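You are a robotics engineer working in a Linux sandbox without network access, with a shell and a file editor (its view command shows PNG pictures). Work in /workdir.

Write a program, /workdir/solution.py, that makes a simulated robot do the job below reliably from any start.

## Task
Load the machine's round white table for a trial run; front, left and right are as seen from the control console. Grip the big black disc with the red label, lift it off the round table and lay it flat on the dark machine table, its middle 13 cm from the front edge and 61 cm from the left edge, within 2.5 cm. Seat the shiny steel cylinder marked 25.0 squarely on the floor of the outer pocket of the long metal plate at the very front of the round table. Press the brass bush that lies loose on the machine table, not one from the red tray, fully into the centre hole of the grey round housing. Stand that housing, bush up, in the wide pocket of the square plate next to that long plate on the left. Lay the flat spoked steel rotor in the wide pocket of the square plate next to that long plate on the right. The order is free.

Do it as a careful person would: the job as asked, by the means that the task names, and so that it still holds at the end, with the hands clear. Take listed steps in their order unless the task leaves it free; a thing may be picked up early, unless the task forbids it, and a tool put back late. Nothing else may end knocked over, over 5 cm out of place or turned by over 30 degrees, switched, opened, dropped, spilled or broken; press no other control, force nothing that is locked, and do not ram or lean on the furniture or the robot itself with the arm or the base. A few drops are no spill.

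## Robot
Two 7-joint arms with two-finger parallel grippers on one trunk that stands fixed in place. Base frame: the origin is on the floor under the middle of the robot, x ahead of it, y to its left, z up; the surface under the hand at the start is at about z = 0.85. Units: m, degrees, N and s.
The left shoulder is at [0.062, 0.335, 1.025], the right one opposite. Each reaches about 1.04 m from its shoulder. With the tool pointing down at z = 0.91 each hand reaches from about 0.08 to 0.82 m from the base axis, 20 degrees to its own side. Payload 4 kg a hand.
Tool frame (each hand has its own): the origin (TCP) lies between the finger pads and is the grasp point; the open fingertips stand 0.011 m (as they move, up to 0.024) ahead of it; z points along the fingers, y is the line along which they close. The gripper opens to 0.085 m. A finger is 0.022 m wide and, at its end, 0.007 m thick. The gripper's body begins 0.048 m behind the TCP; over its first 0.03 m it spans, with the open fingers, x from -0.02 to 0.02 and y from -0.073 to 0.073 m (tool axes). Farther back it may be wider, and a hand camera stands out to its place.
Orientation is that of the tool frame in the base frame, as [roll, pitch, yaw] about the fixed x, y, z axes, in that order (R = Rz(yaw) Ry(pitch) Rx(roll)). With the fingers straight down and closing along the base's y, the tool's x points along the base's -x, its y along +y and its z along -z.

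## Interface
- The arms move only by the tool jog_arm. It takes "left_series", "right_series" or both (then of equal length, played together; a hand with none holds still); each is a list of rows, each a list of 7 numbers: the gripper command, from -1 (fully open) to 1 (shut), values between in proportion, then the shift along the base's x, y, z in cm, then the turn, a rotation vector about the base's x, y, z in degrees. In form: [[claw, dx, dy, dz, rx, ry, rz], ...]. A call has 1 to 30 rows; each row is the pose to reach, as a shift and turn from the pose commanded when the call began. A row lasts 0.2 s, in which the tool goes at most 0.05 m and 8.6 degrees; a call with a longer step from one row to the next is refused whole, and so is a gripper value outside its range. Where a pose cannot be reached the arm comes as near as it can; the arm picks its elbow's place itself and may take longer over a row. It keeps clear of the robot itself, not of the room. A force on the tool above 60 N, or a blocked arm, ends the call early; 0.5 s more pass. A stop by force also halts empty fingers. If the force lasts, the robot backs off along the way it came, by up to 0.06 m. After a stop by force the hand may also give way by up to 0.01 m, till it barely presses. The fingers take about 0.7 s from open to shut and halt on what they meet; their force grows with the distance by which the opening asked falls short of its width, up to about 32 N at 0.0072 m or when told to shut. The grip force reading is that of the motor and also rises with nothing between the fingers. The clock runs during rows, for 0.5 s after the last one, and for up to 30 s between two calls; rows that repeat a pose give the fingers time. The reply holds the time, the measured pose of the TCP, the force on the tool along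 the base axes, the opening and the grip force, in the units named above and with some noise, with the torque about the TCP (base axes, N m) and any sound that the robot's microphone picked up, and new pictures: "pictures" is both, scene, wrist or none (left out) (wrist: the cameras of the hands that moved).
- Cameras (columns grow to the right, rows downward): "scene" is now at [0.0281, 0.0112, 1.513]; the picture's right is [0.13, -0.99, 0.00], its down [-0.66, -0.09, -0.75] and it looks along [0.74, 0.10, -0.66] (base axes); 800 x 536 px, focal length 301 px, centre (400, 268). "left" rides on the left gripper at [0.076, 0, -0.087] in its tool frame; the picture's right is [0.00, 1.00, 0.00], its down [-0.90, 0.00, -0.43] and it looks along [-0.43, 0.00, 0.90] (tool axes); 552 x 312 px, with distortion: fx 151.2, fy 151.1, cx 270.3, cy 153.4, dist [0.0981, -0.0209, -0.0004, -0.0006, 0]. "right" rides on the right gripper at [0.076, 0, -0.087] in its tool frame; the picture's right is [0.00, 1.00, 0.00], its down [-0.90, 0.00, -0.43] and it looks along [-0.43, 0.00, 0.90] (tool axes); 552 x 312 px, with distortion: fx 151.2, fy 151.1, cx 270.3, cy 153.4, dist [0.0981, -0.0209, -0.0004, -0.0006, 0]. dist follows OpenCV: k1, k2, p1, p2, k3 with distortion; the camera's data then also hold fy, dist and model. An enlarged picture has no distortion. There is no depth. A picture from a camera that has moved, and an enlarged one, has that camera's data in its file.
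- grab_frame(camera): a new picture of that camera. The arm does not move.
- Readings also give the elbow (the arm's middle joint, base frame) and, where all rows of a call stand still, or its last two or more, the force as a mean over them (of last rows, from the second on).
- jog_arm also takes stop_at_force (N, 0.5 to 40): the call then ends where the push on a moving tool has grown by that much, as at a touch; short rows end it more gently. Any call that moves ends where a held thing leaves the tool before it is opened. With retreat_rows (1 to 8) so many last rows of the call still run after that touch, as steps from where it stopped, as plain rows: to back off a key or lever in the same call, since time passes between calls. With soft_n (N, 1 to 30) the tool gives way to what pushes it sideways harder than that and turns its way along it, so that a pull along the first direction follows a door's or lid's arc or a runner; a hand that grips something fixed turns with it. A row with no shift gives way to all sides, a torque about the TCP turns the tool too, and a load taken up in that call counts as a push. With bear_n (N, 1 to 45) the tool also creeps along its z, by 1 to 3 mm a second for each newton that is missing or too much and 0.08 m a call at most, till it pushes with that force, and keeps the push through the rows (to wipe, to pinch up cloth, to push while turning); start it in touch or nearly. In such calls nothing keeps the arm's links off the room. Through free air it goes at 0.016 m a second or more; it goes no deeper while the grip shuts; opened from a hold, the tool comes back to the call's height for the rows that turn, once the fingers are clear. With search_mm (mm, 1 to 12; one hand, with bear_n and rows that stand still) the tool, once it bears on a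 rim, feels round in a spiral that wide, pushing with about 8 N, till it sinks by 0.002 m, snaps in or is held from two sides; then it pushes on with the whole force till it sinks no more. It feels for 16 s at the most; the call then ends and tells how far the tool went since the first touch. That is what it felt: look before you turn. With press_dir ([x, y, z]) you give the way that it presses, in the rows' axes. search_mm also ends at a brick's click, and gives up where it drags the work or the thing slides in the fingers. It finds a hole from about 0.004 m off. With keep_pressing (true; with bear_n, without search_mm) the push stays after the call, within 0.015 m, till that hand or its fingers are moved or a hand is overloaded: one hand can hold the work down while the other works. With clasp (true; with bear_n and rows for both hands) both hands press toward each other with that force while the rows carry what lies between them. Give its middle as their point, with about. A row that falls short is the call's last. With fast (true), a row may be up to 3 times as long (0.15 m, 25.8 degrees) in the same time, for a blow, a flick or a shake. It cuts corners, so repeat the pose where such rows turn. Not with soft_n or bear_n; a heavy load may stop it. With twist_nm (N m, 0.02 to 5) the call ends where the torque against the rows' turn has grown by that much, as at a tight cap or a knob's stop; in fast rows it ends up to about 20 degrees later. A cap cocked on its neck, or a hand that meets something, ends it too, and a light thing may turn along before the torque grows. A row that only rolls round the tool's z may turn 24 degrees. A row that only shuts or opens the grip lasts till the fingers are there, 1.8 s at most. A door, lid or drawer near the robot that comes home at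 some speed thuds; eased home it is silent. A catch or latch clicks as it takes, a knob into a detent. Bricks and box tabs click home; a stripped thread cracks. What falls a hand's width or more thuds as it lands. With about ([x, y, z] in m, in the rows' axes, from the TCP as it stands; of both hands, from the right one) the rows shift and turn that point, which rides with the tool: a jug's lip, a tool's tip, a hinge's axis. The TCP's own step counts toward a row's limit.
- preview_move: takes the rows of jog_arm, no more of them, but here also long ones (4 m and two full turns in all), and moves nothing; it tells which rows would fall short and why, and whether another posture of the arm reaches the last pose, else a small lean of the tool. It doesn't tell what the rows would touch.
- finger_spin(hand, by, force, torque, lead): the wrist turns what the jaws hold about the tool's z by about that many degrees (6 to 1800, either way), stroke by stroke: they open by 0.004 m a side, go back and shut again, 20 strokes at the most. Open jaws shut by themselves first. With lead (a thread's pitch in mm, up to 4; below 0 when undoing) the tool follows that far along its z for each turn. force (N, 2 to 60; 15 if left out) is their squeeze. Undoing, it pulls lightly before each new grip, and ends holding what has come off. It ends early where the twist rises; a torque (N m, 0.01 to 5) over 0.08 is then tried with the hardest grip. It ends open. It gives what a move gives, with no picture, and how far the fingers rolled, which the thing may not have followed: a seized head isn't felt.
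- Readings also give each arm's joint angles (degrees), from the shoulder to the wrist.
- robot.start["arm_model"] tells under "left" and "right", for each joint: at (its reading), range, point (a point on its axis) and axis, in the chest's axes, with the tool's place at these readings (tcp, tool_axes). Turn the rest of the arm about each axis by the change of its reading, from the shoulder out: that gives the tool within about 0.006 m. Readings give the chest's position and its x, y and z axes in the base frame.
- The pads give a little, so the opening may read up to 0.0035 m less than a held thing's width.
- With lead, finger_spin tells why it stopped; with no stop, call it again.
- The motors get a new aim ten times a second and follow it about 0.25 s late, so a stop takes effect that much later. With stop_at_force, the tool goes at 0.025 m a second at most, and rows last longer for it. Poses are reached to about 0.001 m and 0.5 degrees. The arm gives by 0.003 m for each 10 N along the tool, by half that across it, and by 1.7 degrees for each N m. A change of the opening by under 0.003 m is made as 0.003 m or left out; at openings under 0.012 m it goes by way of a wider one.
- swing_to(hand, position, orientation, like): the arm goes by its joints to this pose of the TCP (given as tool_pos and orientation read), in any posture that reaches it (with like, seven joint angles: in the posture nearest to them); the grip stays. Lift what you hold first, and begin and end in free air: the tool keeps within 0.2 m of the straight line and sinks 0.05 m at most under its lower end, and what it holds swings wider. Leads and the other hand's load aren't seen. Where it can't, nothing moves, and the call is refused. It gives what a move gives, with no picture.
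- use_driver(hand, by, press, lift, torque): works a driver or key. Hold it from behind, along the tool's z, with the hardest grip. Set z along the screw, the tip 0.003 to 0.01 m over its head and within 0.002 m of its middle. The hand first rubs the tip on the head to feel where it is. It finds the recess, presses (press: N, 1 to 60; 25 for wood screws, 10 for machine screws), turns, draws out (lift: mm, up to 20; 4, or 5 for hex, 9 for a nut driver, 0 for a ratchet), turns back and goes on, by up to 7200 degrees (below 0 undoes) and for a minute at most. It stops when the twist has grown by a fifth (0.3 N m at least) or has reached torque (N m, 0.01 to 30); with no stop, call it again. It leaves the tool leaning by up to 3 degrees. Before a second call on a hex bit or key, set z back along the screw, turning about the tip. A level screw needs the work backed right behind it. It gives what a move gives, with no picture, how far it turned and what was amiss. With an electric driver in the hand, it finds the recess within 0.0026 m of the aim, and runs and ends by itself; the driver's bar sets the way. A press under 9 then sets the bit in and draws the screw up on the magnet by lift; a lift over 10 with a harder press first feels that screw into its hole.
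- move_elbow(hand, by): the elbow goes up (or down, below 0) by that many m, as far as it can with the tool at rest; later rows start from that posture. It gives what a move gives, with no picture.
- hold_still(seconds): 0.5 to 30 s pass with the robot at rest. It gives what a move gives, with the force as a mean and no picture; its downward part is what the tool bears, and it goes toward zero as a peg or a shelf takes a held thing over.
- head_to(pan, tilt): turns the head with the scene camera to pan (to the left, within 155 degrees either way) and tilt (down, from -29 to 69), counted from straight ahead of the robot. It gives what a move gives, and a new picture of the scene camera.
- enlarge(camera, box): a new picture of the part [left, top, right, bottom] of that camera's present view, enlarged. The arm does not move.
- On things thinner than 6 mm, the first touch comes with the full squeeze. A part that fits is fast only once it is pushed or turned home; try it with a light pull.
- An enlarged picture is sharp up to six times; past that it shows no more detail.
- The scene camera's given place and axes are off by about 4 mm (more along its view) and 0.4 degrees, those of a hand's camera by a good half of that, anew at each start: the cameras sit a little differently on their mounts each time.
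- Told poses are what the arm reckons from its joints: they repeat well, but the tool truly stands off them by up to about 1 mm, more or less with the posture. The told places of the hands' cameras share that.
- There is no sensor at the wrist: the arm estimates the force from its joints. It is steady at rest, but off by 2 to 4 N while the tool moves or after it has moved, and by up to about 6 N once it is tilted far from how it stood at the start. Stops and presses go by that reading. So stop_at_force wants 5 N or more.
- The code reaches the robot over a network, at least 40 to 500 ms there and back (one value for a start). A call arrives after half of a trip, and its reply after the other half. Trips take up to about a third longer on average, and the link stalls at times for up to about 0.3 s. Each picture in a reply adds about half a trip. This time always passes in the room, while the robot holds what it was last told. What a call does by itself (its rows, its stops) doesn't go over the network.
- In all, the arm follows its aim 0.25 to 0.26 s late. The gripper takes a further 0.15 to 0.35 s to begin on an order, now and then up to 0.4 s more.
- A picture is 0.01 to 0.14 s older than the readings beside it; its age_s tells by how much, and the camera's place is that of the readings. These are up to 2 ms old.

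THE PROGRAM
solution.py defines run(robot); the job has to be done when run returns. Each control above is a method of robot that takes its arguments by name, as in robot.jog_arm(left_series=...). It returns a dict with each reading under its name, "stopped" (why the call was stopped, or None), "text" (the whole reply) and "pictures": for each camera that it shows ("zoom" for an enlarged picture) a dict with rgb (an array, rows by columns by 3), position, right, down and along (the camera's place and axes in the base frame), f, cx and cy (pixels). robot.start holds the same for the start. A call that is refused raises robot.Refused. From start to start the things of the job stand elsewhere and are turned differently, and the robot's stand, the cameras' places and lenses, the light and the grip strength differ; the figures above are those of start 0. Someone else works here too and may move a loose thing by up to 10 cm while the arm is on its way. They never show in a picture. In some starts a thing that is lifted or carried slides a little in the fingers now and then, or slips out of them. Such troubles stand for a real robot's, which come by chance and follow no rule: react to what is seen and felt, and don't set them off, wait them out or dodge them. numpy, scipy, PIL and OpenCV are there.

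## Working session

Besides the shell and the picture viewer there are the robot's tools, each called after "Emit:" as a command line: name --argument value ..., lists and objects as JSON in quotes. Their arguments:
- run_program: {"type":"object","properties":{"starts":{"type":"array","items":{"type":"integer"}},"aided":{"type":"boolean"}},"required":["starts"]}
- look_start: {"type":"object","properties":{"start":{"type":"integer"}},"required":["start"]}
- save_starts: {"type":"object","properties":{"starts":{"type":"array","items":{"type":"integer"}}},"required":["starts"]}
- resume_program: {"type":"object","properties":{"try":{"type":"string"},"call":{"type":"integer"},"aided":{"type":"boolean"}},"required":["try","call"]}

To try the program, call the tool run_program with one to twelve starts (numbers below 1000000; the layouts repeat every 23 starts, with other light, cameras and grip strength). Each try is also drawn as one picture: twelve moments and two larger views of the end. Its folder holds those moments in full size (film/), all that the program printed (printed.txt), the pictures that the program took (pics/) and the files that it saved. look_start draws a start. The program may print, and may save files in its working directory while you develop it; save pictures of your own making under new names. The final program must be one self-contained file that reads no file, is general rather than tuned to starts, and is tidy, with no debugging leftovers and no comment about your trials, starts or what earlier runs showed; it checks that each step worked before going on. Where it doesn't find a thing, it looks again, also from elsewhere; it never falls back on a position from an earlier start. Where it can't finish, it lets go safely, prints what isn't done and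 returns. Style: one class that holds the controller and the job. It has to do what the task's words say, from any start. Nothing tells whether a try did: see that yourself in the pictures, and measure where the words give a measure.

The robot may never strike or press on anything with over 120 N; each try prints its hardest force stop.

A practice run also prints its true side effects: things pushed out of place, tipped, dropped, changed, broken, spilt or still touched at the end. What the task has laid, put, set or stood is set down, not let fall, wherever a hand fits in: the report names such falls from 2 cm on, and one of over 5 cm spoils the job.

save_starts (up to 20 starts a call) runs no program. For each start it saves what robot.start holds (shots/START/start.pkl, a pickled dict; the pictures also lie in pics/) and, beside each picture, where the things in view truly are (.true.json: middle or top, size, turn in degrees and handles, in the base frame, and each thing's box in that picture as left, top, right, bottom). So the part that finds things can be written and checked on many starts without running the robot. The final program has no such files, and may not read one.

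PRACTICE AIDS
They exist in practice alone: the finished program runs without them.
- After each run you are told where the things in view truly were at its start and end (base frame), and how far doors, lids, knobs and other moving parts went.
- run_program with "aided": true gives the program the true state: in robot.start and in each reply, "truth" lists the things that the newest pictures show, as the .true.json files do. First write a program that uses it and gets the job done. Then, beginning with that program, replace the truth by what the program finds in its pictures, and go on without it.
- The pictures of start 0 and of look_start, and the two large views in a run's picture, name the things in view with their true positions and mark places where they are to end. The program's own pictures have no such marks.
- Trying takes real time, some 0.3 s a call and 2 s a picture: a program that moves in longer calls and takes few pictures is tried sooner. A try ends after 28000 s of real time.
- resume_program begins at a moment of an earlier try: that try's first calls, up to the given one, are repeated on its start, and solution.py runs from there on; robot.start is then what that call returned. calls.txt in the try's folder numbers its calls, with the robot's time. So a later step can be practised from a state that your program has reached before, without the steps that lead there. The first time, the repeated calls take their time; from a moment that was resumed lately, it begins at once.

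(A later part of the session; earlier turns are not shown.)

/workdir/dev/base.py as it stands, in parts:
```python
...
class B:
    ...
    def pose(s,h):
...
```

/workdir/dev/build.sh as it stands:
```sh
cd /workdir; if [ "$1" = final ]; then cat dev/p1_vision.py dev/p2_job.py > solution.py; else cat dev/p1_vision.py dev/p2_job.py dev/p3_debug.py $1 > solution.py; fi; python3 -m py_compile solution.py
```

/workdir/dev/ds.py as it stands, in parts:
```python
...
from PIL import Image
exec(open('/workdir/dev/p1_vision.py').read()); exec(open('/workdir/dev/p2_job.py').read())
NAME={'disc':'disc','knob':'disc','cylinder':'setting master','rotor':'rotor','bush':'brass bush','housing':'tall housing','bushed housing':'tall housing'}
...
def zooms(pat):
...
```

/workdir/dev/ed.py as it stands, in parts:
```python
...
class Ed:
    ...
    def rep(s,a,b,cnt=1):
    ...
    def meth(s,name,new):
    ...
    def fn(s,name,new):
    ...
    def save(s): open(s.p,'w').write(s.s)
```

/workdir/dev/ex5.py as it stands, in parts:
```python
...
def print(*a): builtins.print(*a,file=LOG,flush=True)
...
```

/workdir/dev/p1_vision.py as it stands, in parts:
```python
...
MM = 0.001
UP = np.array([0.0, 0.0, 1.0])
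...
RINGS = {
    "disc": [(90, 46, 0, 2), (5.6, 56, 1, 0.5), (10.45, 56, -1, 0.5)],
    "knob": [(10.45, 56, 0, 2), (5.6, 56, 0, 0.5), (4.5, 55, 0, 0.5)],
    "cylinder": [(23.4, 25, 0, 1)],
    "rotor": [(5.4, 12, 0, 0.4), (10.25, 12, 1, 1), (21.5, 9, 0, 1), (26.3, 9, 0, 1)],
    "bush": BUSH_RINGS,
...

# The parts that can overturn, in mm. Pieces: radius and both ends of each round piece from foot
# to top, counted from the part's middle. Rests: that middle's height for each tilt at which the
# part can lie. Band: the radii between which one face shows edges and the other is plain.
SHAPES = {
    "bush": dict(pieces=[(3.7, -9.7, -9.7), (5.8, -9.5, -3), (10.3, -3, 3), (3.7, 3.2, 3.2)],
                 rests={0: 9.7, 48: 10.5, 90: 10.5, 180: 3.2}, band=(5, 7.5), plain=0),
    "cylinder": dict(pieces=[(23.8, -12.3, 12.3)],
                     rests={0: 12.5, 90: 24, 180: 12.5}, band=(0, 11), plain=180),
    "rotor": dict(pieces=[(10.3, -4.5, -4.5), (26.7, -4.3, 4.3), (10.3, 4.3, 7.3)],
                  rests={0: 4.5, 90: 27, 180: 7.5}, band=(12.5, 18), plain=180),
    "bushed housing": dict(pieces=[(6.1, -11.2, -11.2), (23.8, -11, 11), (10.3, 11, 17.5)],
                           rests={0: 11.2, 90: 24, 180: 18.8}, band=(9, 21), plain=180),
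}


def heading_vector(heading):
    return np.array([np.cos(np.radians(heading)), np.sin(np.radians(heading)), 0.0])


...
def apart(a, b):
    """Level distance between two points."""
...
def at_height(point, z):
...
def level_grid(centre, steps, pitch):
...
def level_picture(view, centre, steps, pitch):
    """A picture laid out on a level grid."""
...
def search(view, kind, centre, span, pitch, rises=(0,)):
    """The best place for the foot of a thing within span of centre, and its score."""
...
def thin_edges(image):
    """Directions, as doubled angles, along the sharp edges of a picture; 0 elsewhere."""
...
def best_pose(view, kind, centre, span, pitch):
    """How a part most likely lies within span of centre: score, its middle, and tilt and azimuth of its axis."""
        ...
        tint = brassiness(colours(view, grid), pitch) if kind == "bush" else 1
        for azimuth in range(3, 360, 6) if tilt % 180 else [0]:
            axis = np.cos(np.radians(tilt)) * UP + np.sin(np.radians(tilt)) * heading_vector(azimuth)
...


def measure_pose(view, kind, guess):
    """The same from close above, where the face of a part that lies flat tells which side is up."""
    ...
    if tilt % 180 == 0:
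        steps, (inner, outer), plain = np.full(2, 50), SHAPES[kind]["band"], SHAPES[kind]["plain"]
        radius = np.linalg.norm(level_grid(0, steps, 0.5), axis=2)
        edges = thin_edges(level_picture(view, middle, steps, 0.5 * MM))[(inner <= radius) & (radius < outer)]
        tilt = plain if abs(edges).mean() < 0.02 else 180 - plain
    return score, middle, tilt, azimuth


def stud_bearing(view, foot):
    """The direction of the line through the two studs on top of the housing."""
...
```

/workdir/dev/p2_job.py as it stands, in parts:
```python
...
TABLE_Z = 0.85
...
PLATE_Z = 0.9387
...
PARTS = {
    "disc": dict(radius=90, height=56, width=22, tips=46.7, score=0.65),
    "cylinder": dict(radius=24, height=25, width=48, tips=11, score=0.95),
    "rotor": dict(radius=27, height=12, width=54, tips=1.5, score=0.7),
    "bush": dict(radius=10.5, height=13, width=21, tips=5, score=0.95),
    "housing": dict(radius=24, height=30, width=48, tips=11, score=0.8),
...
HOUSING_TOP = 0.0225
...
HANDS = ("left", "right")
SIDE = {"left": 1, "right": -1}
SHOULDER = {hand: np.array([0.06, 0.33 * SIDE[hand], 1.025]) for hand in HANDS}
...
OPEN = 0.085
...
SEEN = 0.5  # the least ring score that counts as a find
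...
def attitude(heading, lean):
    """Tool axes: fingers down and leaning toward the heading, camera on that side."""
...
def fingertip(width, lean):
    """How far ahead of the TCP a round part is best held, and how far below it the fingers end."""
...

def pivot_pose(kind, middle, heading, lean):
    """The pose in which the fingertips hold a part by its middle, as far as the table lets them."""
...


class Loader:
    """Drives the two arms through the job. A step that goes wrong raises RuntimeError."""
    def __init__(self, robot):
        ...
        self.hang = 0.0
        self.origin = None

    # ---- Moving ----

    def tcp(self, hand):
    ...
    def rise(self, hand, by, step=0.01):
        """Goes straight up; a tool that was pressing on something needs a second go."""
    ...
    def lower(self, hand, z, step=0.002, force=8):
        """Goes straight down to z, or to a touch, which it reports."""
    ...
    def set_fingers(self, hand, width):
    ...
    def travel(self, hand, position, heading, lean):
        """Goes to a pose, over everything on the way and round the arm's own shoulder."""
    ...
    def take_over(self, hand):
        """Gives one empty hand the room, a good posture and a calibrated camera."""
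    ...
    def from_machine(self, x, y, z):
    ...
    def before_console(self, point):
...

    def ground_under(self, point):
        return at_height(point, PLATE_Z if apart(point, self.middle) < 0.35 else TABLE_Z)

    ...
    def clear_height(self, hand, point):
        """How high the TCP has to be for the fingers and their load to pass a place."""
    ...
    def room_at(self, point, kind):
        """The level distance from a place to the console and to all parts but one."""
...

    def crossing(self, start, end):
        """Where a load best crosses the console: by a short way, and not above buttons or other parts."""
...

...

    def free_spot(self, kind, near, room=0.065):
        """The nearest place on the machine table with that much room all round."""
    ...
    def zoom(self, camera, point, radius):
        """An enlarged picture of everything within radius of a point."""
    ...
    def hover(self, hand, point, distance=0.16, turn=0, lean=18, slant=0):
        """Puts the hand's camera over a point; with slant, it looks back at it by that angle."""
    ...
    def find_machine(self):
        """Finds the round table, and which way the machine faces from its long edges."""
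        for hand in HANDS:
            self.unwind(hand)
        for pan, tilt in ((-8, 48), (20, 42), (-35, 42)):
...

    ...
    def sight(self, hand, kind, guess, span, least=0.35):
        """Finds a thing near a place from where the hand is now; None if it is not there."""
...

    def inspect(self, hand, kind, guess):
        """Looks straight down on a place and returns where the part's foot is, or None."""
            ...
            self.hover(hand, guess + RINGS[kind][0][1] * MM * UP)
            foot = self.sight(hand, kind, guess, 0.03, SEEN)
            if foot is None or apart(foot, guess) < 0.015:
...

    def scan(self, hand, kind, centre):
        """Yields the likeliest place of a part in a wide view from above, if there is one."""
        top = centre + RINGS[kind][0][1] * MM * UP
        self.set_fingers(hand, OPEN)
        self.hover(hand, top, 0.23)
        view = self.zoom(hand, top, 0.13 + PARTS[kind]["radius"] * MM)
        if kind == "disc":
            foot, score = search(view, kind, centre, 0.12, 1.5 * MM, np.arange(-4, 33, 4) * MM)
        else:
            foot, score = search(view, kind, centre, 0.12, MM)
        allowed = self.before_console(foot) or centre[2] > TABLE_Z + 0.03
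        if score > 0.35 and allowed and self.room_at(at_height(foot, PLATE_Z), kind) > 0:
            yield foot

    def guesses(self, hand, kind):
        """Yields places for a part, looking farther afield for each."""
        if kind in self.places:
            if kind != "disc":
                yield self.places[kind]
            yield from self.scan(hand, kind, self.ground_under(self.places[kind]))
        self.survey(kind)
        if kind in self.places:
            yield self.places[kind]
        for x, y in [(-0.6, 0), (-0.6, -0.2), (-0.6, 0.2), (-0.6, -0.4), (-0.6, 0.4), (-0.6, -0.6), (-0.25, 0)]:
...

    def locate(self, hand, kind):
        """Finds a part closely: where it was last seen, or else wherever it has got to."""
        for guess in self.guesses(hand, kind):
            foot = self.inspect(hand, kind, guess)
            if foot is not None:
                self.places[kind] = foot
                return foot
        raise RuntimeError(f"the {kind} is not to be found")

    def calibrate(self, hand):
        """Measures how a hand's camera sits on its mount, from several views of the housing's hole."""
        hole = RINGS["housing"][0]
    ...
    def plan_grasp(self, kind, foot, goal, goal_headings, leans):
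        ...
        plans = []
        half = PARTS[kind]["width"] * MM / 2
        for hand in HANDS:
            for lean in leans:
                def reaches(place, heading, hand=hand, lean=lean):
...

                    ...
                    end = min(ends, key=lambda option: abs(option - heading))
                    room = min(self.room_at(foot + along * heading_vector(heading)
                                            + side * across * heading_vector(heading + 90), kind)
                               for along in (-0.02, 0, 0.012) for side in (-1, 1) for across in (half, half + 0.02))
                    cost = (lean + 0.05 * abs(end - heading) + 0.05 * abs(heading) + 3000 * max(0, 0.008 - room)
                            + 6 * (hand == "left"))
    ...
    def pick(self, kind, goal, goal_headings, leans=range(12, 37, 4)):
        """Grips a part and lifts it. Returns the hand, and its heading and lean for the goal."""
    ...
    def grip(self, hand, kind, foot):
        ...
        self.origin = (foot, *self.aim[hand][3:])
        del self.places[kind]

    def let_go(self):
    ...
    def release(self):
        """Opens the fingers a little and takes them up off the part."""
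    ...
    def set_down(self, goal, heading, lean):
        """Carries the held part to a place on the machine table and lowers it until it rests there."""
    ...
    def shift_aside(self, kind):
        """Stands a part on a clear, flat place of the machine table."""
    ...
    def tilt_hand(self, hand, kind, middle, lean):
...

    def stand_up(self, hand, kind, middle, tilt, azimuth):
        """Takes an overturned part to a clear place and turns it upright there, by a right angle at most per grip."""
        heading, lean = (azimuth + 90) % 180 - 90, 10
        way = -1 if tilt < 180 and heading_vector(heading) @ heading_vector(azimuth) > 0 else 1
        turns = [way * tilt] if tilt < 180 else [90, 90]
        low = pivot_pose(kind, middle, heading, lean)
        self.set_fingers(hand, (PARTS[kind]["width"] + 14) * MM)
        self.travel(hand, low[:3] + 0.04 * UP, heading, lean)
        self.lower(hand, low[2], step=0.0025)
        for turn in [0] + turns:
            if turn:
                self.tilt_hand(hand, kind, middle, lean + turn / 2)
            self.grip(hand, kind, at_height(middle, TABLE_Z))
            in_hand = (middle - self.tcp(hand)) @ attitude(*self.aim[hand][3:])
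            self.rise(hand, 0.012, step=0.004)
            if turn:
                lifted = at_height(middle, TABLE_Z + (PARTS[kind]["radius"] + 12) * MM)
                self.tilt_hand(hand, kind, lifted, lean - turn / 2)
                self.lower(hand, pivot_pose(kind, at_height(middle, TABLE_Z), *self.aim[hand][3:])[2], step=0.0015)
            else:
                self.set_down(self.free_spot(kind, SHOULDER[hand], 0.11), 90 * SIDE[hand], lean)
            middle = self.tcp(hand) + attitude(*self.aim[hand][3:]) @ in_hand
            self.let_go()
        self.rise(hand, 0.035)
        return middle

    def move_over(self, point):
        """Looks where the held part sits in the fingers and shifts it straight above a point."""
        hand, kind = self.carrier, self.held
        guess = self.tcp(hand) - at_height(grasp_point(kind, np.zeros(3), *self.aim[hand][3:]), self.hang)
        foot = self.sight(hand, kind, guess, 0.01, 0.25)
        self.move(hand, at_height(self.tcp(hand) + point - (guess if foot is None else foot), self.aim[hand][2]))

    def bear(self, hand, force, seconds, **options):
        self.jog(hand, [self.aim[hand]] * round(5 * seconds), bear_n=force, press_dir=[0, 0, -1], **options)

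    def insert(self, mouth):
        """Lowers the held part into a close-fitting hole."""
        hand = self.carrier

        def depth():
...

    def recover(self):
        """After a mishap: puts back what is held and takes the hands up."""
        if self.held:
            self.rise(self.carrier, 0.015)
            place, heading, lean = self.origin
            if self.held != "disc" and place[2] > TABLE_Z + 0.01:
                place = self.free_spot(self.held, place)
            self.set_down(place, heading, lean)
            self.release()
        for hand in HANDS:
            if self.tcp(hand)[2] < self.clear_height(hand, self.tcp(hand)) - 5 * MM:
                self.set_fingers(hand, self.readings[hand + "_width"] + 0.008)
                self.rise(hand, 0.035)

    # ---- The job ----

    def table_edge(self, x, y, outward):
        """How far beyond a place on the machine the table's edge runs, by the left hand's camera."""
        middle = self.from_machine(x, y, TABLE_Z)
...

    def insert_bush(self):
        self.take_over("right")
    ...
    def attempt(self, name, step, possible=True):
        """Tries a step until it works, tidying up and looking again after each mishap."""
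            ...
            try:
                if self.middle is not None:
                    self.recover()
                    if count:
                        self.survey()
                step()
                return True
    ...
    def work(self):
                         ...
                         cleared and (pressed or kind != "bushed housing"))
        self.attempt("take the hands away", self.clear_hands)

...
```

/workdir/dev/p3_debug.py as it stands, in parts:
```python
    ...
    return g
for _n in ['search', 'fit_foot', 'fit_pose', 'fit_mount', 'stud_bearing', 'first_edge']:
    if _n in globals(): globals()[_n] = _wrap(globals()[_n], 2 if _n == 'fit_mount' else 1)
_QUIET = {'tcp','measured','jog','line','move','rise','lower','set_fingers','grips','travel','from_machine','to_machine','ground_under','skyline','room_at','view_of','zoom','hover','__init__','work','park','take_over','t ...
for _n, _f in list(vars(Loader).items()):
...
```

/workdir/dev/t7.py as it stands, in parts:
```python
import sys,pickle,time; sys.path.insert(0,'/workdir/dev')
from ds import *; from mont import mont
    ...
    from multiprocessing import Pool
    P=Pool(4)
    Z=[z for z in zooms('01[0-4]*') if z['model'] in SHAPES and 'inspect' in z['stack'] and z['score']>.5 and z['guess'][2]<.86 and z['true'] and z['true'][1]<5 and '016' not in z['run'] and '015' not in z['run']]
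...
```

View /workdir/pics/m.png

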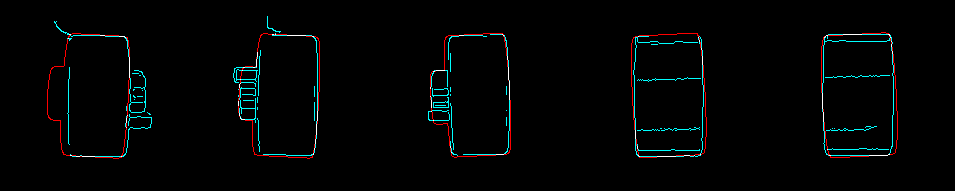

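```bash
cd /workdir/dev && grep -h -A3 "> sight . *[a-z]* bushed housing \[.* 850.0\]" ../runs/01[1-6]*/log.txt | grep "= search" | sed 's/.*,//; s/)//' | sort -n | head -8 | tr '\n' ' '; cat > /tmp/e.py <<'E'
import sys; sys.path.insert(0,'/workdir/dev')
from ed import Ed
e=Ed('p1_vision.py')
a=e.s.index('# The parts that can overturn'); b=e.s.index('def heading_vector')
e.s=e.s[:a]+'''# The parts that can overturn, in mm. Pieces: radius and both ends of each round piece from foot
# to top, counted from the part's middle. Rests: that middle's height for each tilt at which the
# part can lie. Band: two radii, and a share of edges that only the tilt "plain" stays below there.
SHAPES = {
    "bush": dict(pieces=[(3.7, -9.2, -9.2), (5.7, -9.2, -2.8), (10.2, -2.8, 2.8), (3.7, 2.8, 2.8)],
                 rests={0: 9.7, 48: 10.5, 90: 10.5, 180: 3.2}, band=(5, 7.5, 0.15), plain=0),
    "cylinder": dict(pieces=[(23.6, -11.7, 11.7)],
                     rests={0: 12.5, 90: 24}, band=(0, 11, 0.07), plain=180),
    "rotor": dict(pieces=[(10.2, -4, -4), (26.6, -4, 4), (10.2, 4, 7)],
                  rests={0: 4.5, 90: 27, 180: 7.5}, band=(12.5, 18, 0.025), plain=180),
    "bushed housing": dict(pieces=[(6.1, -10.4, -10.4), (23.6, -10.4, 10.4), (10.2, 10.4, 16.6)],
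                           rests={0: 11.2, 90: 24, 180: 18.8}, band=(9, 21, 0.04), plain=180),
}


'''+e.s[b:]
e.rep('range(3, 360, 6)','range(1, 360, 4)')
e.rep('''        steps, (inner, outer), plain = np.full(2, 50), SHAPES[kind]["band"], SHAPES[kind]["plain"]
        radius = np.linalg.norm(level_grid(0, steps, 0.5), axis=2)
        edges = thin_edges(level_picture(view, middle, steps, 0.5 * MM))[(inner <= radius) & (radius < outer)]
        tilt = plain if abs(edges).mean() < 0.02 else 180 - plain
''','''        (inner, outer, share), plain = SHAPES[kind]["band"], SHAPES[kind]["plain"]
        radius = np.linalg.norm(level_grid(0, (50, 50), 0.5), axis=2)
        edges = thin_edges(level_picture(view, middle, (50, 50), 0.5 * MM))[(inner <= radius) & (radius < outer)]
        tilt = plain if abs(edges).mean() < share else 180 - plain
''')
e.save()

e=Ed('p2_job.py')
e.fn('pivot_pose','''def pivot_pose(kind, middle, heading, lean, ground=TABLE_Z):
    """The pose in which the fingertips hold a part by its middle, as far as the ground lets them."""
    width = PARTS[kind]["width"] * MM
    x, y, z = middle - attitude(heading, lean) @ [-MM, 0, fingertip(width, 0)[1] - 5 * MM]
    return np.array([x, y, max(z, ground + MM + fingertip(width, lean)[1]), heading, lean])''')
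e.rep('''        self.origin = None
''','''        self.origin = None
        self.wary = False
''')
e.meth('ground_under','''    def ground_under(self, point, kind=None):
        if kind == "bush" and "housing" in self.places and apart(point, self.places["housing"]) < 0.024:
            return at_height(point, TABLE_Z + HOUSING_TOP)
        return at_height(point, PLATE_Z if apart(point, self.middle) < 0.35 else TABLE_Z)
''')
e.rep('''    def crossing(self, start, end):''','''    def finger_room(self, kind, foot, heading):
        """The room left beside the fingers when they stand round a part."""
        half = PARTS[kind]["width"] * MM / 2
        return min(self.room_at(foot + along * heading_vector(heading) + across * heading_vector(heading + side), kind)
                   for along in (-0.02, 0, 0.012) for side in (-90, 90) for across in (half, half + 0.02))

    def crossing(self, start, end):''')
e.rep('''        half = PARTS[kind]["width"] * MM / 2
        for hand in HANDS:
''','''        for hand in HANDS:
''')
e.rep('''                    room = min(self.room_at(foot + along * heading_vector(heading)
                                            + side * across * heading_vector(heading + 90), kind)
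                               for along in (-0.02, 0, 0.012) for side in (-1, 1) for across in (half, half + 0.02))
''','''                    room = self.finger_room(kind, foot, heading)
''')
e.meth('scan','''    def scan(self, hand, kind, centre):
        """Yields likely places of a part in a wide view from above; after a mishap it may lie any way up."""
        def plausible(foot):
            allowed = self.before_console(foot) or centre[2] > TABLE_Z + 0.03
            return allowed and self.room_at(at_height(foot, PLATE_Z), kind) > 0

        top = centre + RINGS[kind][0][1] * MM * UP
        self.set_fingers(hand, OPEN)
        self.hover(hand, top, 0.23)
        view = self.zoom(hand, top, 0.13 + PARTS[kind]["radius"] * MM)
        if kind == "disc":
            foot, score = search(view, kind, centre, 0.12, 1.5 * MM, np.arange(-4, 33, 4) * MM)
        else:
            foot, score = search(view, kind, centre, 0.12, MM)
        if score > 0.35 and plausible(foot):
            yield foot
        if self.wary and kind in SHAPES:
            tiles = level_grid(at_height(centre, TABLE_Z), (1, 1), 0.08).reshape(-1, 3)
            poses = [best_pose(view, kind, tile, 0.04, MM) for tile in tiles]
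            for score, middle, _, _ in sorted(poses, key=lambda pose: -pose[0]):
                if score > 0.42 and self.before_console(middle) and plausible(middle):
                    yield at_height(middle, TABLE_Z)
''')
e.rep('''            yield from self.scan(hand, kind, self.ground_under(self.places[kind]))
''','''            yield from self.scan(hand, kind, self.ground_under(self.places[kind]))
        if kind == "bush":
            yield self.places["housing"]
''')
e.meth('locate','''    def locate(self, hand, kind):
        """Finds a part closely, wherever it has got to. After a mishap it is first stood up if need be."""
        for guess in self.guesses(hand, kind):
            if self.wary and kind in SHAPES and self.before_console(guess):
                guess = self.set_upright(hand, kind, guess)
            foot = self.inspect(hand, kind, guess)
            if foot is not None:
                self.places[kind] = foot
                return foot
        raise RuntimeError(f"the {kind} is not to be found")
''')
e.rep('''        del self.places[kind]
''','''        self.places.pop(kind, None)
''')
e.meth('stand_up','''    def stand_up(self, hand, kind, middle, tilt, azimuth):
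        """Takes an overturned part to a clear place and turns it upright, by a right angle per grip at most."""
        foot, heading, lean = self.ground_under(middle, kind), (azimuth + 90) % 180 - 90, 10
        turns = [-tilt if heading_vector(heading) @ heading_vector(azimuth) > 0 else tilt]
        if tilt == 180:
            turns = [90, 90]
            heading = max(sorted(range(-90, 90, 10), key=abs),
                          key=lambda heading: min(0.015, self.finger_room(kind, foot, heading)))
        low = pivot_pose(kind, middle, heading, lean, foot[2])
        self.set_fingers(hand, (PARTS[kind]["width"] + 14) * MM)
        self.travel(hand, low[:3] + 0.04 * UP, heading, lean)
        self.lower(hand, low[2], step=0.0025)
        for turn in [0] + turns:
            if turn:
                self.tilt_hand(hand, kind, middle, lean + turn / 2)
            self.grip(hand, kind, foot)
            in_hand = (middle - self.tcp(hand)) @ attitude(*self.aim[hand][3:])
            self.rise(hand, 0.012, step=0.004)
            if turn:
                self.tilt_hand(hand, kind, foot + (PARTS[kind]["radius"] + 12) * MM * UP, lean - turn / 2)
                self.lower(hand, pivot_pose(kind, foot, *self.aim[hand][3:])[2], step=0.0015)
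            else:
                self.set_down(self.free_spot(kind, SHOULDER[hand], 0.11), 90 * SIDE[hand], lean)
            middle = self.tcp(hand) + attitude(*self.aim[hand][3:]) @ in_hand
            foot = at_height(middle, TABLE_Z)
            self.let_go()
        self.rise(hand, 0.035)
        return foot

    def set_upright(self, hand, kind, guess):
        """Looks how a part lies near a place and turns it until it stands upright. Returns its likely place."""
        for _ in range(4):
            guess = self.ground_under(guess, kind)
            self.set_fingers(hand, OPEN)
            self.hover(hand, guess + 0.02 * UP)
            score, middle, tilt, azimuth = measure_pose(self.zoom(hand, guess + 0.02 * UP, 0.06), kind, guess)
            if score < 0.4:
                break
            if apart(middle, guess) > 0.015:
                guess = middle
            elif tilt:
                guess = self.stand_up(hand, kind, middle, tilt, azimuth)
            else:
                break
        return self.ground_under(guess, kind)
''')
e.meth('recover','''    def recover(self):
        """After a mishap: puts what is held back, or failing that straight down, and takes the hands up."""
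        if self.held:
            origin, self.origin = self.origin, None
            if origin:
                place, heading, lean = origin
                if self.held != "disc" and place[2] > TABLE_Z + 0.01:
                    place = self.free_spot(self.held, place)
                self.rise(self.carrier, 0.015)
                self.set_down(place, heading, lean)
            else:
                self.lower(self.carrier, TABLE_Z + self.hang)
            self.release()
        for hand in HANDS:
            if self.tcp(hand)[2] < self.clear_height(hand, self.tcp(hand)) - 5 * MM:
                self.set_fingers(hand, self.readings[hand + "_width"] + 0.008)
                self.rise(hand, 0.035)
''')
e.meth('insert_bush','''    def bush_in_hole(self, hand):
        """Whether the bush proves to stand in the housing's hole; the two then count as one part."""
        foot = self.inspect(hand, "bushed housing", self.places["housing"], least=0.65)
        if foot is not None:
            self.places = {kind: place for kind, place in self.places.items() if kind not in ("bush", "housing")}
            self.places["bushed housing"] = foot
        return foot is not None

    def insert_bush(self):
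        self.take_over("right")
        if self.wary:
            if self.bush_in_hole("right"):
                return
            if self.locate("right", "bush")[2] > TABLE_Z + 0.01:
                self.shift_aside("bush")
        housing = self.locate("right", "housing")
        studs = stud_bearing(self.zoom("right", housing + 0.03 * UP, 0.04), housing)
        headings = [heading for heading in studs + np.arange(-360, 361, 15)
                    if abs(heading) <= 100 and abs((heading - studs + 90) % 180 - 90) < 20]
        hand, heading, lean = self.pick("bush", housing, headings, leans=(0, 8))
        self.travel(hand, at_height(housing, self.clear_height(hand, housing)), heading, lean)
        housing = self.sight(hand, "housing", housing, 0.01)
        if housing is None:
            raise RuntimeError("the housing is no longer in its place")
        self.insert(housing + HOUSING_TOP * UP)
        self.release()
        if not self.bush_in_hole(hand):
            raise RuntimeError("the bush is not in the housing")
''')
e.rep('''    def inspect(self, hand, kind, guess):''','''    def inspect(self, hand, kind, guess, least=SEEN):''')
e.rep('''self.sight(hand, kind, guess, 0.03, SEEN)''','''self.sight(hand, kind, guess, 0.03, least)''')
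e.rep('''            try:
                if self.middle is not None:
                    self.recover()
                    if count:
''','''            self.wary = count > 0
            try:
                if self.middle is not None:
                    self.recover()
                    if self.wary:
''')
e.rep('''        self.attempt("take the hands away", self.clear_hands)''','''        if self.middle is not None:
            self.attempt("take the hands away", self.clear_hands)''')
e.save()
E
python3 /tmp/e.py; sed -i "s/P=Pool(4)$/P=Pool(4); print(' | '.join(P.map(one,[d for d in D if d['tag']<180])))/" t7.py; python3 t7.py
```

```text
0.5784 0.5797 0.6007 0.6207 0.6445 0.679 0.713 0.7226 bush 48: 48 0.78 az257 wide 0.60/0.00 17s | bush 48: 48 0.74 az257 wide 0.57/-0.00 19s | bush 48: 48 0.77 az281 wide 0.54/-0.00 19s | bush 55: 48 0.71 az89 wide 0.73/-0.00 17s | bush 90: 90 0.73 az89 wide 0.54/0.00 19s | bush 90: 90 0.69 az265 wide 0.47/0.00 19s | bush 90: 90 0.73 az265 wide 0.45/-0.00 19s | bush 90: 90 0.68 az273 wide 0.46/-0.00 19s | bushed h 90: 90 0.63 az89 wide 0.43/0.37 17s | bushed h 90: 90 0.61 az269 wide 0.53/0.38 17s | bushed h 90: 90 0.57 az273 wide 0.53/0.37 18s | cylinder 90: 90 0.70 az89 wide 0.63/0.46 16s | cylinder 90: 90 0.82 az89 wide 0.53/0.42 9s | cylinder 90: 90 0.84 az89 wide 0.57/0.44 9smultiprocessing.pool.RemoteTraceback: 
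"""
Traceback (most recent call last):
  File "/workdir/dev/t7.py", line 17, in two
    v=load(z['file'],z['err']); p=measure_pose(v,z['model'],z['guess']); return z['model'],p[0],p[2],face(v,z['model'],p[1]),z['file']
                                                                                                     ~~~~^^^^^^^^^^^^^^^^^^^
  File "/workdir/dev/t7.py", line 7, in face
    steps,(inner,outer)=np.full(2,50),SHAPES[kind]['band']; radius = np.linalg.norm(level_grid(0, steps, 0.5), axis=2)
          ^^^^^^^^^^^^^
ValueError: too many values to unpack (expected 2)
"""

The above exception was the direct cause of the following exception:

Traceback (most recent call last):
  File "/workdir/dev/t7.py", line 22, in <module>
    R=P.map(two,Z)
ValueError: too many values to unpack (expected 2)
```

```bash
cd /workdir/dev && sed -i 's/score > 0.42 and/score > 0.38 and/; s/if score < 0.4:/if score < 0.48:/' p2_job.py && sed -i "s/; print(' | '.join(P.map(one.*//; s/(inner,outer)=/(inner,outer,_)=/" t7.py && python3 t7.py; cat > /tmp/a.py <<'E'
import sys; sys.path.insert(0,'/workdir/dev')
from ds import *
print(sorted(round(z['score'],2) for z in zooms('01[0-6]*') if z['model']=='bushed housing' and 'inspect' in z['stack'] and 'insert_bush' in z['stack']))
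E
python3 /tmp/a.py
cat > flip2.py <<'E'

# overturns each part on purpose before its step; the job then has to cope
import random
_MID={'bush':9.75,'cylinder':12.5,'bushed housing':11.25,'rotor':4.5}
def _overturn(self,kind):
    rnd=random.Random(int(self.readings['time_s']*10)); hand='right'
    self.take_over(hand); foot=self.locate(hand,kind)
    tilt=rnd.choice({'bush':[48,90,180],'rotor':[180]}.get(kind,[90,90,180]))
    h=max(sorted(range(-80,90,10),key=abs),key=lambda h:min(.015,self.finger_room(kind,foot,h)))
    foot=self.stand_up(hand,kind,foot+_MID[kind]*MM*UP,tilt,h+rnd.choice([0,180]))
    low=pivot_pose(kind,foot+{48:.0105,90:PARTS[kind]['radius']*MM,180:.003}[tilt]*UP,-90,10)
    self.travel(hand,low[:3]+.04*UP,-90,10); self.lower(hand,low[2]); self.grip(hand,kind,foot); self.rise(hand,.012)
    spot=self.free_spot(kind,self.from_machine(-.52,rnd.uniform(-.25,.1),0),.05)
    self.set_down(spot,rnd.uniform(-40,60),10); self.release()
    self.places[kind]=spot+[rnd.uniform(-.03,.06),rnd.uniform(-.06,.06),0]
    _log('OVERTURNED',kind,tilt)
    raise RuntimeError(f'overturned the {kind} by {tilt}')
_done=set(); _ib,_lp=Loader.insert_bush,Loader.load_pocket
def _once(self,kind):
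    if kind not in _done: _done.add(kind); _overturn(self,kind)
Loader.insert_bush=lambda self:(_once(self,'bush'),_ib(self))
Loader.load_pocket=lambda self,kind:(_once(self,kind),_lp(self,kind))
E
sed -i "s/'first_edge'\]/'first_edge', 'measure_pose']/; s/'attempt'}/'attempt','finger_room','may_lean','crossing','tilt_hand','grip','let_go'}/" p3_debug.py; sh build.sh dev/flip2.py
```

```text
bush 50 score min 0.75 face [0.    0.    0.    0.046] []
cylinder 33 score min 0.72 face [0.151 0.153 0.229 0.241] []
rotor 56 score min 0.55 face [0.047 0.064 0.107 0.115] []
bushed housing 49 score min 0.56 face [0.092 0.096 0.148 0.176] []
[0.9, 0.9, 0.9, 0.9, 0.91, 0.92, 0.92, 0.93, 0.93, 0.94, 0.94, 0.94, 0.94, 0.95]
```

Emit:
run_program --starts '[12,13,14,15]' --aided true

```text
start 12: the program ran to its end; ended at 1316 s after 586 calls; force stops 0; side effects: none; picture: runs/017_start12/film.png
truly, at the start (base frame, m): disc middle [0.73, -0.085, 0.967], turned -90.0 degrees; machine table front top [0.348, -0.09, 0.85], turned -90.0 degrees; setting master middle [0.294, -0.069, 0.862], turned -99.0 degrees; first housing nest top [0.682, -0.05, 0.93], turned 180.0 degrees; tall housing middle [0.403, -0.031, 0.865], turned 105.0 degrees; sixth wide nest top [0.71, 0.088, 0.929], turned 150.0 degrees; rotor middle [0.446, -0.443, 0.856], turned 176.0 degrees; first wide nest top [0.71, -0.189, 0.929], turned -150.0 degrees; index button middle [0.556, -0.25, 0.911], slid to -0.0 (shut 0.0, open 0.005); brass bush middle [0.4, -0.19, 0.856], turned -90.0 degrees; ram button middle [0.556, -0.305, 0.911], slid to -0.0 (shut 0.0, open 0.005); gauge button middle [0.556, -0.36, 0.911], slid to -0.0 (shut 0.0, open 0.005); cycle button middle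 [0.556, -0.415, 0.911], slid to -0.0 (shut 0.0, open 0.005); reset button middle [0.556, -0.47, 0.911], slid to -0.0 (shut 0.0, open 0.005); emergency stop middle [0.556, -0.535, 0.932], slid to 0.0 (shut 0.0, open 0.008); reject pot middle [0.712, -0.419, 0.885], turned -90.0 degrees
truly, at the end (base frame, m): disc middle [0.352, 0.209, 0.878], turned -91.0 degrees; machine table front top [0.348, -0.09, 0.85], turned -90.0 degrees; setting master middle [0.682, -0.05, 0.942], turned -73.0 degrees; first housing nest top [0.682, -0.05, 0.93], turned 180.0 degrees; tall housing middle [0.709, 0.089, 0.944], turned -158.0 degrees; sixth wide nest top [0.71, 0.088, 0.929], turned 150.0 degrees; rotor middle [0.412, -0.012, 0.856], turned -39.0 degrees; first wide nest top [0.71, -0.189, 0.929], turned -150.0 degrees; emergency stop middle [0.556, -0.535, 0.932], slid to 0.0 (shut 0.0, open 0.008); lamp switch middle [0.556, -0.61, 0.916], turned to 90.0 degrees (shut 0.0, open 90.0); brass bush middle [0.518, 0.549, 0.86], turned -90.0 degrees; housing middle [0.535, 0.634, 0.867], turned -6.0 degrees; brass bush middle [0.518, 0.515, 0.86], turned -90.0 degrees; reset button middle [0.556, -0.47, 0.911], slid to -0.0 (shut 0.0, open 0.005); housing middle [0.535, 0.695, 0.867], turned -43.0 degrees; brass bush middle [0.518, 0.481, 0.86], turned -90.0 degrees
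truly, parts that move: index button slides from 0 (shut) to 5 (open) mm: -0 at the start, -0 to -0 on the way, -0 at the end; ram button slides from 0 (shut) to 5 (open) mm: -0 at the start, -0 to -0 on the way, -0 at the end; gauge button slides from 0 (shut) to 5 (open) mm: -0 at the start, -0 to -0 on the way, -0 at the end; cycle button slides from 0 (shut) to 5 (open) mm: -0 at the start, -0 to -0 on the way, -0 at the end; reset button slides from 0 (shut) to 5 (open) mm: -0 at the start, -0 to -0 on the way, -0 at the end; emergency stop slides from 0 (shut) to 8 (open) mm: 0 at the start, 0 to 0 on the way, 0 at the end; lamp switch turns from 0 (shut) to 90 (open) degrees: 90 at the start, 90 to 90 on the way, 90 at the end; near box flap turns from 0 (shut) to 175 (open) degrees: 158.1 at the start, 158.1 to 158.1 on the way, 158.1 at the end
While trying to put the bush into the housing: overturned the bush by 48.
While trying to put the bushed housing into its pocket: overturned the bushed housing by 90.
While trying to put the rotor into its pocket: overturned the rotor by 180.
While trying to put the rotor into its pocket: the right arm did not get there: it fell short.
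While trying to put the rotor into its pocket: the right arm did not get there: it fell short.
While trying to put the rotor into its pocket: the right arm did not get there: it fell short.
While trying to put the rotor into its pocket: the right arm did not get there: it fell short.
While trying to put the rotor into its pocket: the right arm did not get there: it fell short.
While trying to put the rotor into its pocket: the right arm did not get there: it fell short.
While trying to put the rotor into its pocket: the right arm did not get there: it fell short.
Not done: put the rotor into its pocket.
While trying to put the cylinder into its pocket: overturned the cylinder by 90.
While trying to put the cylinder into its pocket: the right arm did not get there: it fell short.
While trying to put the cylinder into its pocket: the right arm did not get there: it fell short.
While trying to put the cylinder into its pocket: the right arm did not get there: it fell short.
While trying to put the cylinder into its pocket: the cylinder is no longer in its place.

start 13: the program ran to its end; ended at 1588 s after 723 calls; force stops 0; side effects: none; picture: runs/017_start13/film.png
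truly, at the start (base frame, m): disc middle [0.78, -0.085, 0.967], turned -90.0 degrees; machine table front top [0.398, -0.09, 0.85], turned -90.0 degrees; setting master middle [0.392, -0.181, 0.862], turned -9.0 degrees; first housing nest top [0.732, -0.05, 0.93], turned 180.0 degrees; tall housing middle [0.377, -0.096, 0.865], turned 131.0 degrees; sixth wide nest top [0.76, 0.088, 0.929], turned 150.0 degrees; rotor middle [0.332, -0.261, 0.856], turned 101.0 degrees; first wide nest top [0.76, -0.189, 0.929], turned -150.0 degrees; brass bush middle [0.45, -0.19, 0.856], turned -90.0 degrees; index button middle [0.606, -0.25, 0.911], slid to -0.0 (shut 0.0, open 0.005); ram button middle [0.606, -0.305, 0.911], slid to -0.0 (shut 0.0, open 0.005); gauge button middle [0.606, -0.36, 0.911], slid to -0.0 (shut 0.0, open 0.005); cycle button middle [0.606, -0.415, 0.911], slid to -0.0 (shut 0.0, open 0.005); reset button middle [0.606, -0.47, 0.911], slid to -0.0 (shut 0.0, open 0.005); emergency stop middle [0.606, -0.535, 0.932], slid to 0.0 (shut 0.0, open 0.008)
truly, at the end (base frame, m): disc middle [0.401, 0.212, 0.878], turned -90.0 degrees; machine table front top [0.398, -0.09, 0.85], turned -90.0 degrees; setting master middle [0.732, -0.05, 0.942], turned 33.0 degrees; first housing nest top [0.732, -0.05, 0.93], turned 180.0 degrees; tall housing middle [0.76, 0.088, 0.944], turned -168.0 degrees; sixth wide nest top [0.76, 0.088, 0.929], turned 150.0 degrees; rotor middle [0.76, -0.19, 0.935], turned 69.0 degrees; first wide nest top [0.76, -0.189, 0.929], turned -150.0 degrees; emergency stop middle [0.606, -0.535, 0.932], slid to 0.0 (shut 0.0, open 0.008); lamp switch middle [0.606, -0.61, 0.916], turned to 90.0 degrees (shut 0.0, open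 90.0); brass bush middle [0.568, 0.549, 0.86], turned -90.0 degrees; brass bush middle [0.568, 0.515, 0.86], turned -90.0 degrees; housing middle [0.585, 0.634, 0.867], turned -6.0 degrees; reset button middle [0.606, -0.47, 0.911], slid to -0.0 (shut 0.0, open 0.005); brass bush middle [0.568, 0.481, 0.86], turned -90.0 degrees; housing middle [0.585, 0.695, 0.867], turned -43.0 degrees
truly, parts that move: index button slides from 0 (shut) to 5 (open) mm: -0 at the start, -0 to -0 on the way, -0 at the end; ram button slides from 0 (shut) to 5 (open) mm: -0 at the start, -0 to -0 on the way, -0 at the end; gauge button slides from 0 (shut) to 5 (open) mm: -0 at the start, -0 to -0 on the way, -0 at the end; cycle button slides from 0 (shut) to 5 (open) mm: -0 at the start, -0 to -0 on the way, -0 at the end; reset button slides from 0 (shut) to 5 (open) mm: -0 at the start, -0 to -0 on the way, -0 at the end; emergency stop slides from 0 (shut) to 8 (open) mm: 0 at the start, 0 to 0 on the way, 0 at the end; lamp switch turns from 0 (shut) to 90 (open) degrees: 90 at the start, 90 to 90 on the way, 90 at the end; near box flap turns from 0 (shut) to 175 (open) degrees: 158.1 at the start, 158.1 to 158.1 on the way, 158.1 at the end
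While trying to put the bush into the housing: overturned the bush by 180.
While trying to put the bushed housing into its pocket: overturned the bushed housing by 90.
While trying to put the bushed housing into its pocket: the bushed housing slipped out of the fingers.
While trying to put the bushed housing into its pocket: the bushed housing slipped out of the fingers.
While trying to put the cylinder into its pocket: the cylinder slipped out of the fingers.
While trying to put the cylinder into its pocket: the cylinder slipped out of the fingers.
While trying to put the cylinder into its pocket: the right arm did not get there: it fell short.
While trying to put the cylinder into its pocket: the right arm did not get there: it fell short.
While trying to put the cylinder into its pocket: the right arm did not get there: it fell short.
While trying to put the cylinder into its pocket: the right arm did not get there: it fell short.
While trying to put the cylinder into its pocket: the right arm did not get there: it fell short.
While trying to put the cylinder into its pocket: the right arm did not get there: it fell short.
Not done: put the cylinder into its pocket.
While trying to put the rotor into its pocket: the rotor slipped out of the fingers.

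start 14: the program ran to its end; ended at 719 s after 383 calls; force stops 0; side effects: none; picture: runs/017_start14/film.png
truly, at the start (base frame, m): disc middle [0.68, -0.135, 0.967], turned -90.0 degrees; machine table front top [0.298, -0.14, 0.85], turned -90.0 degrees; setting master middle [0.341, 0.024, 0.862], turned 130.0 degrees; first housing nest top [0.632, -0.1, 0.93], turned 180.0 degrees; tall housing middle [0.391, -0.073, 0.865], turned 158.0 degrees; sixth wide nest top [0.66, 0.038, 0.929], turned 150.0 degrees; rotor middle [0.219, -0.548, 0.856], turned 40.0 degrees; first wide nest top [0.66, -0.239, 0.929], turned -150.0 degrees; index button middle [0.506, -0.3, 0.911], slid to -0.0 (shut 0.0, open 0.005); ram button middle [0.506, -0.355, 0.911], slid to -0.0 (shut 0.0, open 0.005); brass bush middle [0.35, -0.24, 0.856], turned -90.0 degrees; gauge button middle [0.506, -0.41, 0.911], slid to -0.0 (shut 0.0, open 0.005); cycle button middle [0.506, -0.465, 0.911], slid to -0.0 (shut 0.0, open 0.005); reset button middle [0.506, -0.52, 0.911], slid to -0.0 (shut 0.0, open 0.005); emergency stop middle [0.506, -0.585, 0.932], slid to 0.0 (shut 0.0, open 0.008)
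truly, at the end (base frame, m): disc middle [0.683, -0.14, 0.967], turned -90.0 degrees; machine table front top [0.298, -0.14, 0.85], turned -90.0 degrees; setting master middle [0.341, 0.024, 0.862], turned 130.0 degrees; first housing nest top [0.632, -0.1, 0.93], turned 180.0 degrees; tall housing middle [0.388, -0.076, 0.865], turned 156.0 degrees; sixth wide nest top [0.66, 0.038, 0.929], turned 150.0 degrees; rotor middle [0.219, -0.548, 0.856], turned 40.0 degrees; first wide nest top [0.66, -0.239, 0.929], turned -150.0 degrees; emergency stop middle [0.506, -0.585, 0.932], slid to 0.0 (shut 0.0, open 0.008); lamp switch middle [0.506, -0.66, 0.916], turned to 90.0 degrees (shut 0.0, open 90.0); reset button middle [0.506, -0.52, 0.911], slid to -0.0 (shut 0.0, open 0.005); housing middle [0.485, 0.584, 0.867], turned -6.0 degrees; housing middle [0.485, 0.645, 0.867], turned -43.0 degrees; cycle button middle [0.506, -0.465, 0.911], slid to -0.0 (shut 0.0, open 0.005); brass bush middle [0.468, 0.499, 0.86], turned -90.0 degrees; housing middle [0.485, 0.706, 0.867], turned -80.0 degrees
truly, parts that move: index button slides from 0 (shut) to 5 (open) mm: -0 at the start, -0 to -0 on the way, -0 at the end; ram button slides from 0 (shut) to 5 (open) mm: -0 at the start, -0 to -0 on the way, -0 at the end; gauge button slides from 0 (shut) to 5 (open) mm: -0 at the start, -0 to -0 on the way, -0 at the end; cycle button slides from 0 (shut) to 5 (open) mm: -0 at the start, -0 to -0 on the way, -0 at the end; reset button slides from 0 (shut) to 5 (open) mm: -0 at the start, -0 to -0 on the way, -0 at the end; emergency stop slides from 0 (shut) to 8 (open) mm: 0 at the start, 0 to 0 on the way, 0 at the end; lamp switch turns from 0 (shut) to 90 (open)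 degrees: 90 at the start, 90 to 90 on the way, 90 at the end; near box flap turns from 0 (shut) to 175 (open) degrees: 158.1 at the start, 158.1 to 158.1 on the way, 158.1 at the end
While trying to put the bush into the housing: overturned the bush by 90.
While trying to lay the disc on the machine table: the right arm did not get there: it fell short.
While trying to lay the disc on the machine table: the right arm did not get there: it fell short.
While trying to lay the disc on the machine table: the right arm did not get there: it fell short.
While trying to lay the disc on the machine table: the right arm did not get there: it fell short.
While trying to lay the disc on the machine table: the right arm did not get there: it fell short.
While trying to lay the disc on the machine table: the right arm did not get there: it fell short.
While trying to lay the disc on the machine table: the right arm did not get there: it fell short.
While trying to lay the disc on the machine table: the right arm did not get there: it fell short.
Not done: lay the disc on the machine table.
Not done: put the bushed housing into its pocket.
Not done: put the cylinder into its pocket.
Not done: put the rotor into its pocket.

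start 15: the program ran to its end; ended at 1480 s after 671 calls; force stops 0; side effects: none; picture: runs/017_start15/film.png
truly, at the start (base frame, m): disc middle [0.73, -0.085, 0.967], turned -90.0 degrees; machine table front top [0.348, -0.09, 0.85], turned -90.0 degrees; setting master middle [0.395, -0.102, 0.862], turned 120.0 degrees; first housing nest top [0.682, -0.05, 0.93], turned 180.0 degrees; tall housing middle [0.322, -0.064, 0.865], turned 168.0 degrees; sixth wide nest top [0.71, 0.088, 0.929], turned 150.0 degrees; rotor middle [0.4, -0.448, 0.856], turned 5.0 degrees; first wide nest top [0.71, -0.189, 0.929], turned -150.0 degrees; index button middle [0.556, -0.25, 0.911], slid to -0.0 (shut 0.0, open 0.005); brass bush middle [0.4, -0.19, 0.856], turned -90.0 degrees; ram button middle [0.556, -0.305, 0.911], slid to -0.0 (shut 0.0, open 0.005); gauge button middle [0.556, -0.36, 0.911], slid to -0.0 (shut 0.0, open 0.005); cycle button middle [0.556, -0.415, 0.911], slid to -0.0 (shut 0.0, open 0.005); reset button middle [0.556, -0.47, 0.911], slid to -0.0 (shut 0.0, open 0.005); emergency stop middle [0.556, -0.535, 0.932], slid to 0.0 (shut 0.0, open 0.008); reject pot middle [0.712, -0.419, 0.885], turned -90.0 degrees
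truly, at the end (base frame, m): disc middle [0.351, 0.209, 0.878], turned -90.0 degrees; machine table front top [0.348, -0.09, 0.85], turned -90.0 degrees; setting master middle [0.682, -0.05, 0.942], turned 80.0 degrees; first housing nest top [0.682, -0.05, 0.93], turned 180.0 degrees; tall housing middle [0.357, 0.452, 0.865], turned -112.0 degrees; sixth wide nest top [0.71, 0.088, 0.929], turned 150.0 degrees; rotor middle [0.709, -0.188, 0.935], turned -49.0 degrees; first wide nest top [0.71, -0.189, 0.929], turned -150.0 degrees; brass bush middle [0.357, 0.452, 0.873], turned -105.0 degrees; emergency stop middle [0.556, -0.535, 0.932], slid to 0.0 (shut 0.0, open 0.008); lamp switch middle [0.556, -0.61, 0.916], turned to 90.0 degrees (shut 0.0, open 90.0); brass bush middle [0.518, 0.549, 0.86], turned -90.0 degrees; housing middle [0.535, 0.634, 0.867], turned -6.0 degrees; brass bush middle [0.518, 0.515, 0.86], turned -90.0 degrees; reset button middle [0.556, -0.47, 0.911], slid to -0.0 (shut 0.0, open 0.005); housing middle [0.535, 0.695, 0.867], turned -43.0 degrees
truly, parts that move: index button slides from 0 (shut) to 5 (open) mm: -0 at the start, -0 to -0 on the way, -0 at the end; ram button slides from 0 (shut) to 5 (open) mm: -0 at the start, -0 to -0 on the way, -0 at the end; gauge button slides from 0 (shut) to 5 (open) mm: -0 at the start, -0 to -0 on the way, -0 at the end; cycle button slides from 0 (shut) to 5 (open) mm: -0 at the start, -0 to -0 on the way, -0 at the end; reset button slides from 0 (shut) to 5 (open) mm: -0 at the start, -0 to -0 on the way, -0 at the end; emergency stop slides from 0 (shut) to 8 (open) mm: 0 at the start, 0 to 0 on the way, 0 at the end; lamp switch turns from 0 (shut) to 90 (open) degrees: 90 at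 the start, 90 to 90 on the way, 90 at the end; near box flap turns from 0 (shut) to 175 (open) degrees: 158.1 at the start, 158.1 to 158.1 on the way, 158.1 at the end
While trying to put the bush into the housing: overturned the bush by 180.
While trying to put the cylinder into its pocket: overturned the cylinder by 180.
While trying to put the rotor into its pocket: overturned the rotor by 180.
While trying to put the bushed housing into its pocket: overturned the bushed housing by 90.
While trying to put the bushed housing into its pocket: the left arm did not get there: it fell short.
While trying to put the bushed housing into its pocket: the left arm did not get there: it fell short.
While trying to put the bushed housing into its pocket: the left arm did not get there: it fell short.
While trying to put the bushed housing into its pocket: the left arm did not get there: it fell short.
While trying to put the bushed housing into its pocket: the left arm did not get there: it fell short.
While trying to put the bushed housing into its pocket: the left arm did not get there: it fell short.
While trying to put the bushed housing into its pocket: the left arm did not get there: it fell short.
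Not done: put the bushed housing into its pocket.
```

```bash
cd /workdir && cat > dev/short.py <<'E'
import sys,re,glob
for d in sorted(glob.glob('/workdir/runs/'+sys.argv[1])):
    L=open(d+'/log.txt').read().splitlines(); J=[]; last=None; seen=set()
    for l in L:
        if re.search(r'#\d+ (jog_a|swing)',l): J.append(l.strip())
        if 'did not get there' in l and '!!' in l and J[-1]!=last:
            last=J[-1]; key=l.split()[1]+str([round(float(x)/40) for x in re.search(r'\[(.*?)\]',last)[1].split()])
            if key in seen: continue
            seen.add(key); print('==',d.split('/')[-1],l.split()[1])
            for j in J[-int(sys.argv[2]):]: print('  ',re.sub(r' F \(.*?\) w|jog_a |\{.*?\}','',j)[:200])
E
python3 dev/short.py '017*' 2
```

```text
== 017_start12 stand_up
   #303 r 697.4 [381.3 -46.2 923.2] (179.8,-17.7,41.6) 67.8 J (171,-24,118,120,41,36,-37)
   #304 r 699.7 [404.0 -20.0 962.0] (-179.7,-11.9,11.3) 67.8 J (175,-46,94,103,59,76,-83)
== 017_start12 stand_up
   #313 r 716.5 [380.0 -47.1 924.1] (-179.9,-18.2,41.5) 67.8 J (166,-29,108,121,50,41,-46)
   #314 r 718.8 [403.4 -20.2 962.9] (-179.6,-12.2,10.3) 67.8 J (175,-45,95,103,58,76,-84)
== 017_start12 load_pocket
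   #467 r 1079.1 [355.9 -323.9 898.6] (-179.8,0.5,-19.2) 47.7 J (121,-27,105,127,33,51,-56)
   #468 r 1085.4 [579.0 -89.0 1018.0] (-179.8,0.4,-21.2) 47.7 J (175,-58,95,59,59,102,-77)
== 017_start12 load_pocket
   #491 r 1126.8 [360.0 -324.1 896.0] (-179.2,-12,-20.5) 47.7 J (116,-19,99,137,44,37,-70)
   #492 r 1133.2 [586.9 -80.2 1012.6] (-179.1,-12.1,-22.6) 47.7 J (175,-58,90,70,72,99,-88)
== 017_start13 feel
   #458 r 1061.7 [729.4 -40.6 982.3] (178.6,-21.8,23) 0.0 J (31,46,17,53,-13,60,6)
   #459 r 1063.3 [721.3 -45.2 982.6] (179.1,-23.1,23.1) 0.0 J (31,44,16,58,-13,56,7)
== 017_start14 set_down
   #165 r 351.1 [679.4 -135.4 1020.9] (-180,-11.6,0) 22.8 J (175,-51,116,54,52,86,-41)
   #166 r 353.3 [603.2 -75.7 1050.9] (-179.9,-11.6,0) 22.8 J (176,-53,95,63,64,96,-58)
== 017_start14 set_down
   #225 r 449.0 [681.6 -140.0 1021.7] (-179.3,-12.4,-0.8) 22.8 J (172,-53,109,55,58,88,-44)
   #226 r 451.6 [576.1 -58.0 1050.4] (-179.2,-12.4,-0.8) 22.8 J (176,-53,92,68,66,96,-66)
== 017_start15 move_over
   #464 l 1100.7 [664.8 118.0 1012.0] (-179.6,-12.5,-30) 47.9 J (169,-55,103,60,58,85,-17)
   #467 l 1102.7 [697.5 98.3 1011.4] (-179.7,-12.5,-29.9) 47.9 J (175,-63,92,48,72,94,-16)
== 017_start15 move_over
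   #497 l 1159.1 [662.8 119.4 1012.1] (-179.9,-12.3,-29.1) 47.9 J (169,-53,108,60,53,83,-16)
   #500 l 1161.2 [698.6 100.1 1012.2] (179.9,-12.4,-29) 47.9 J (175,-64,90,48,73,95,-16)
== 017_start15 move_over
   #625 l 1394.6 [664.2 119.2 1012.1] (179.1,-12.6,-29.1) 47.9 J (169,-53,107,60,53,83,-16)
   #628 l 1396.8 [702.8 98.1 1010.7] (179,-12.9,-29.1) 47.9 J (175,-62,96,47,68,92,-14)
```

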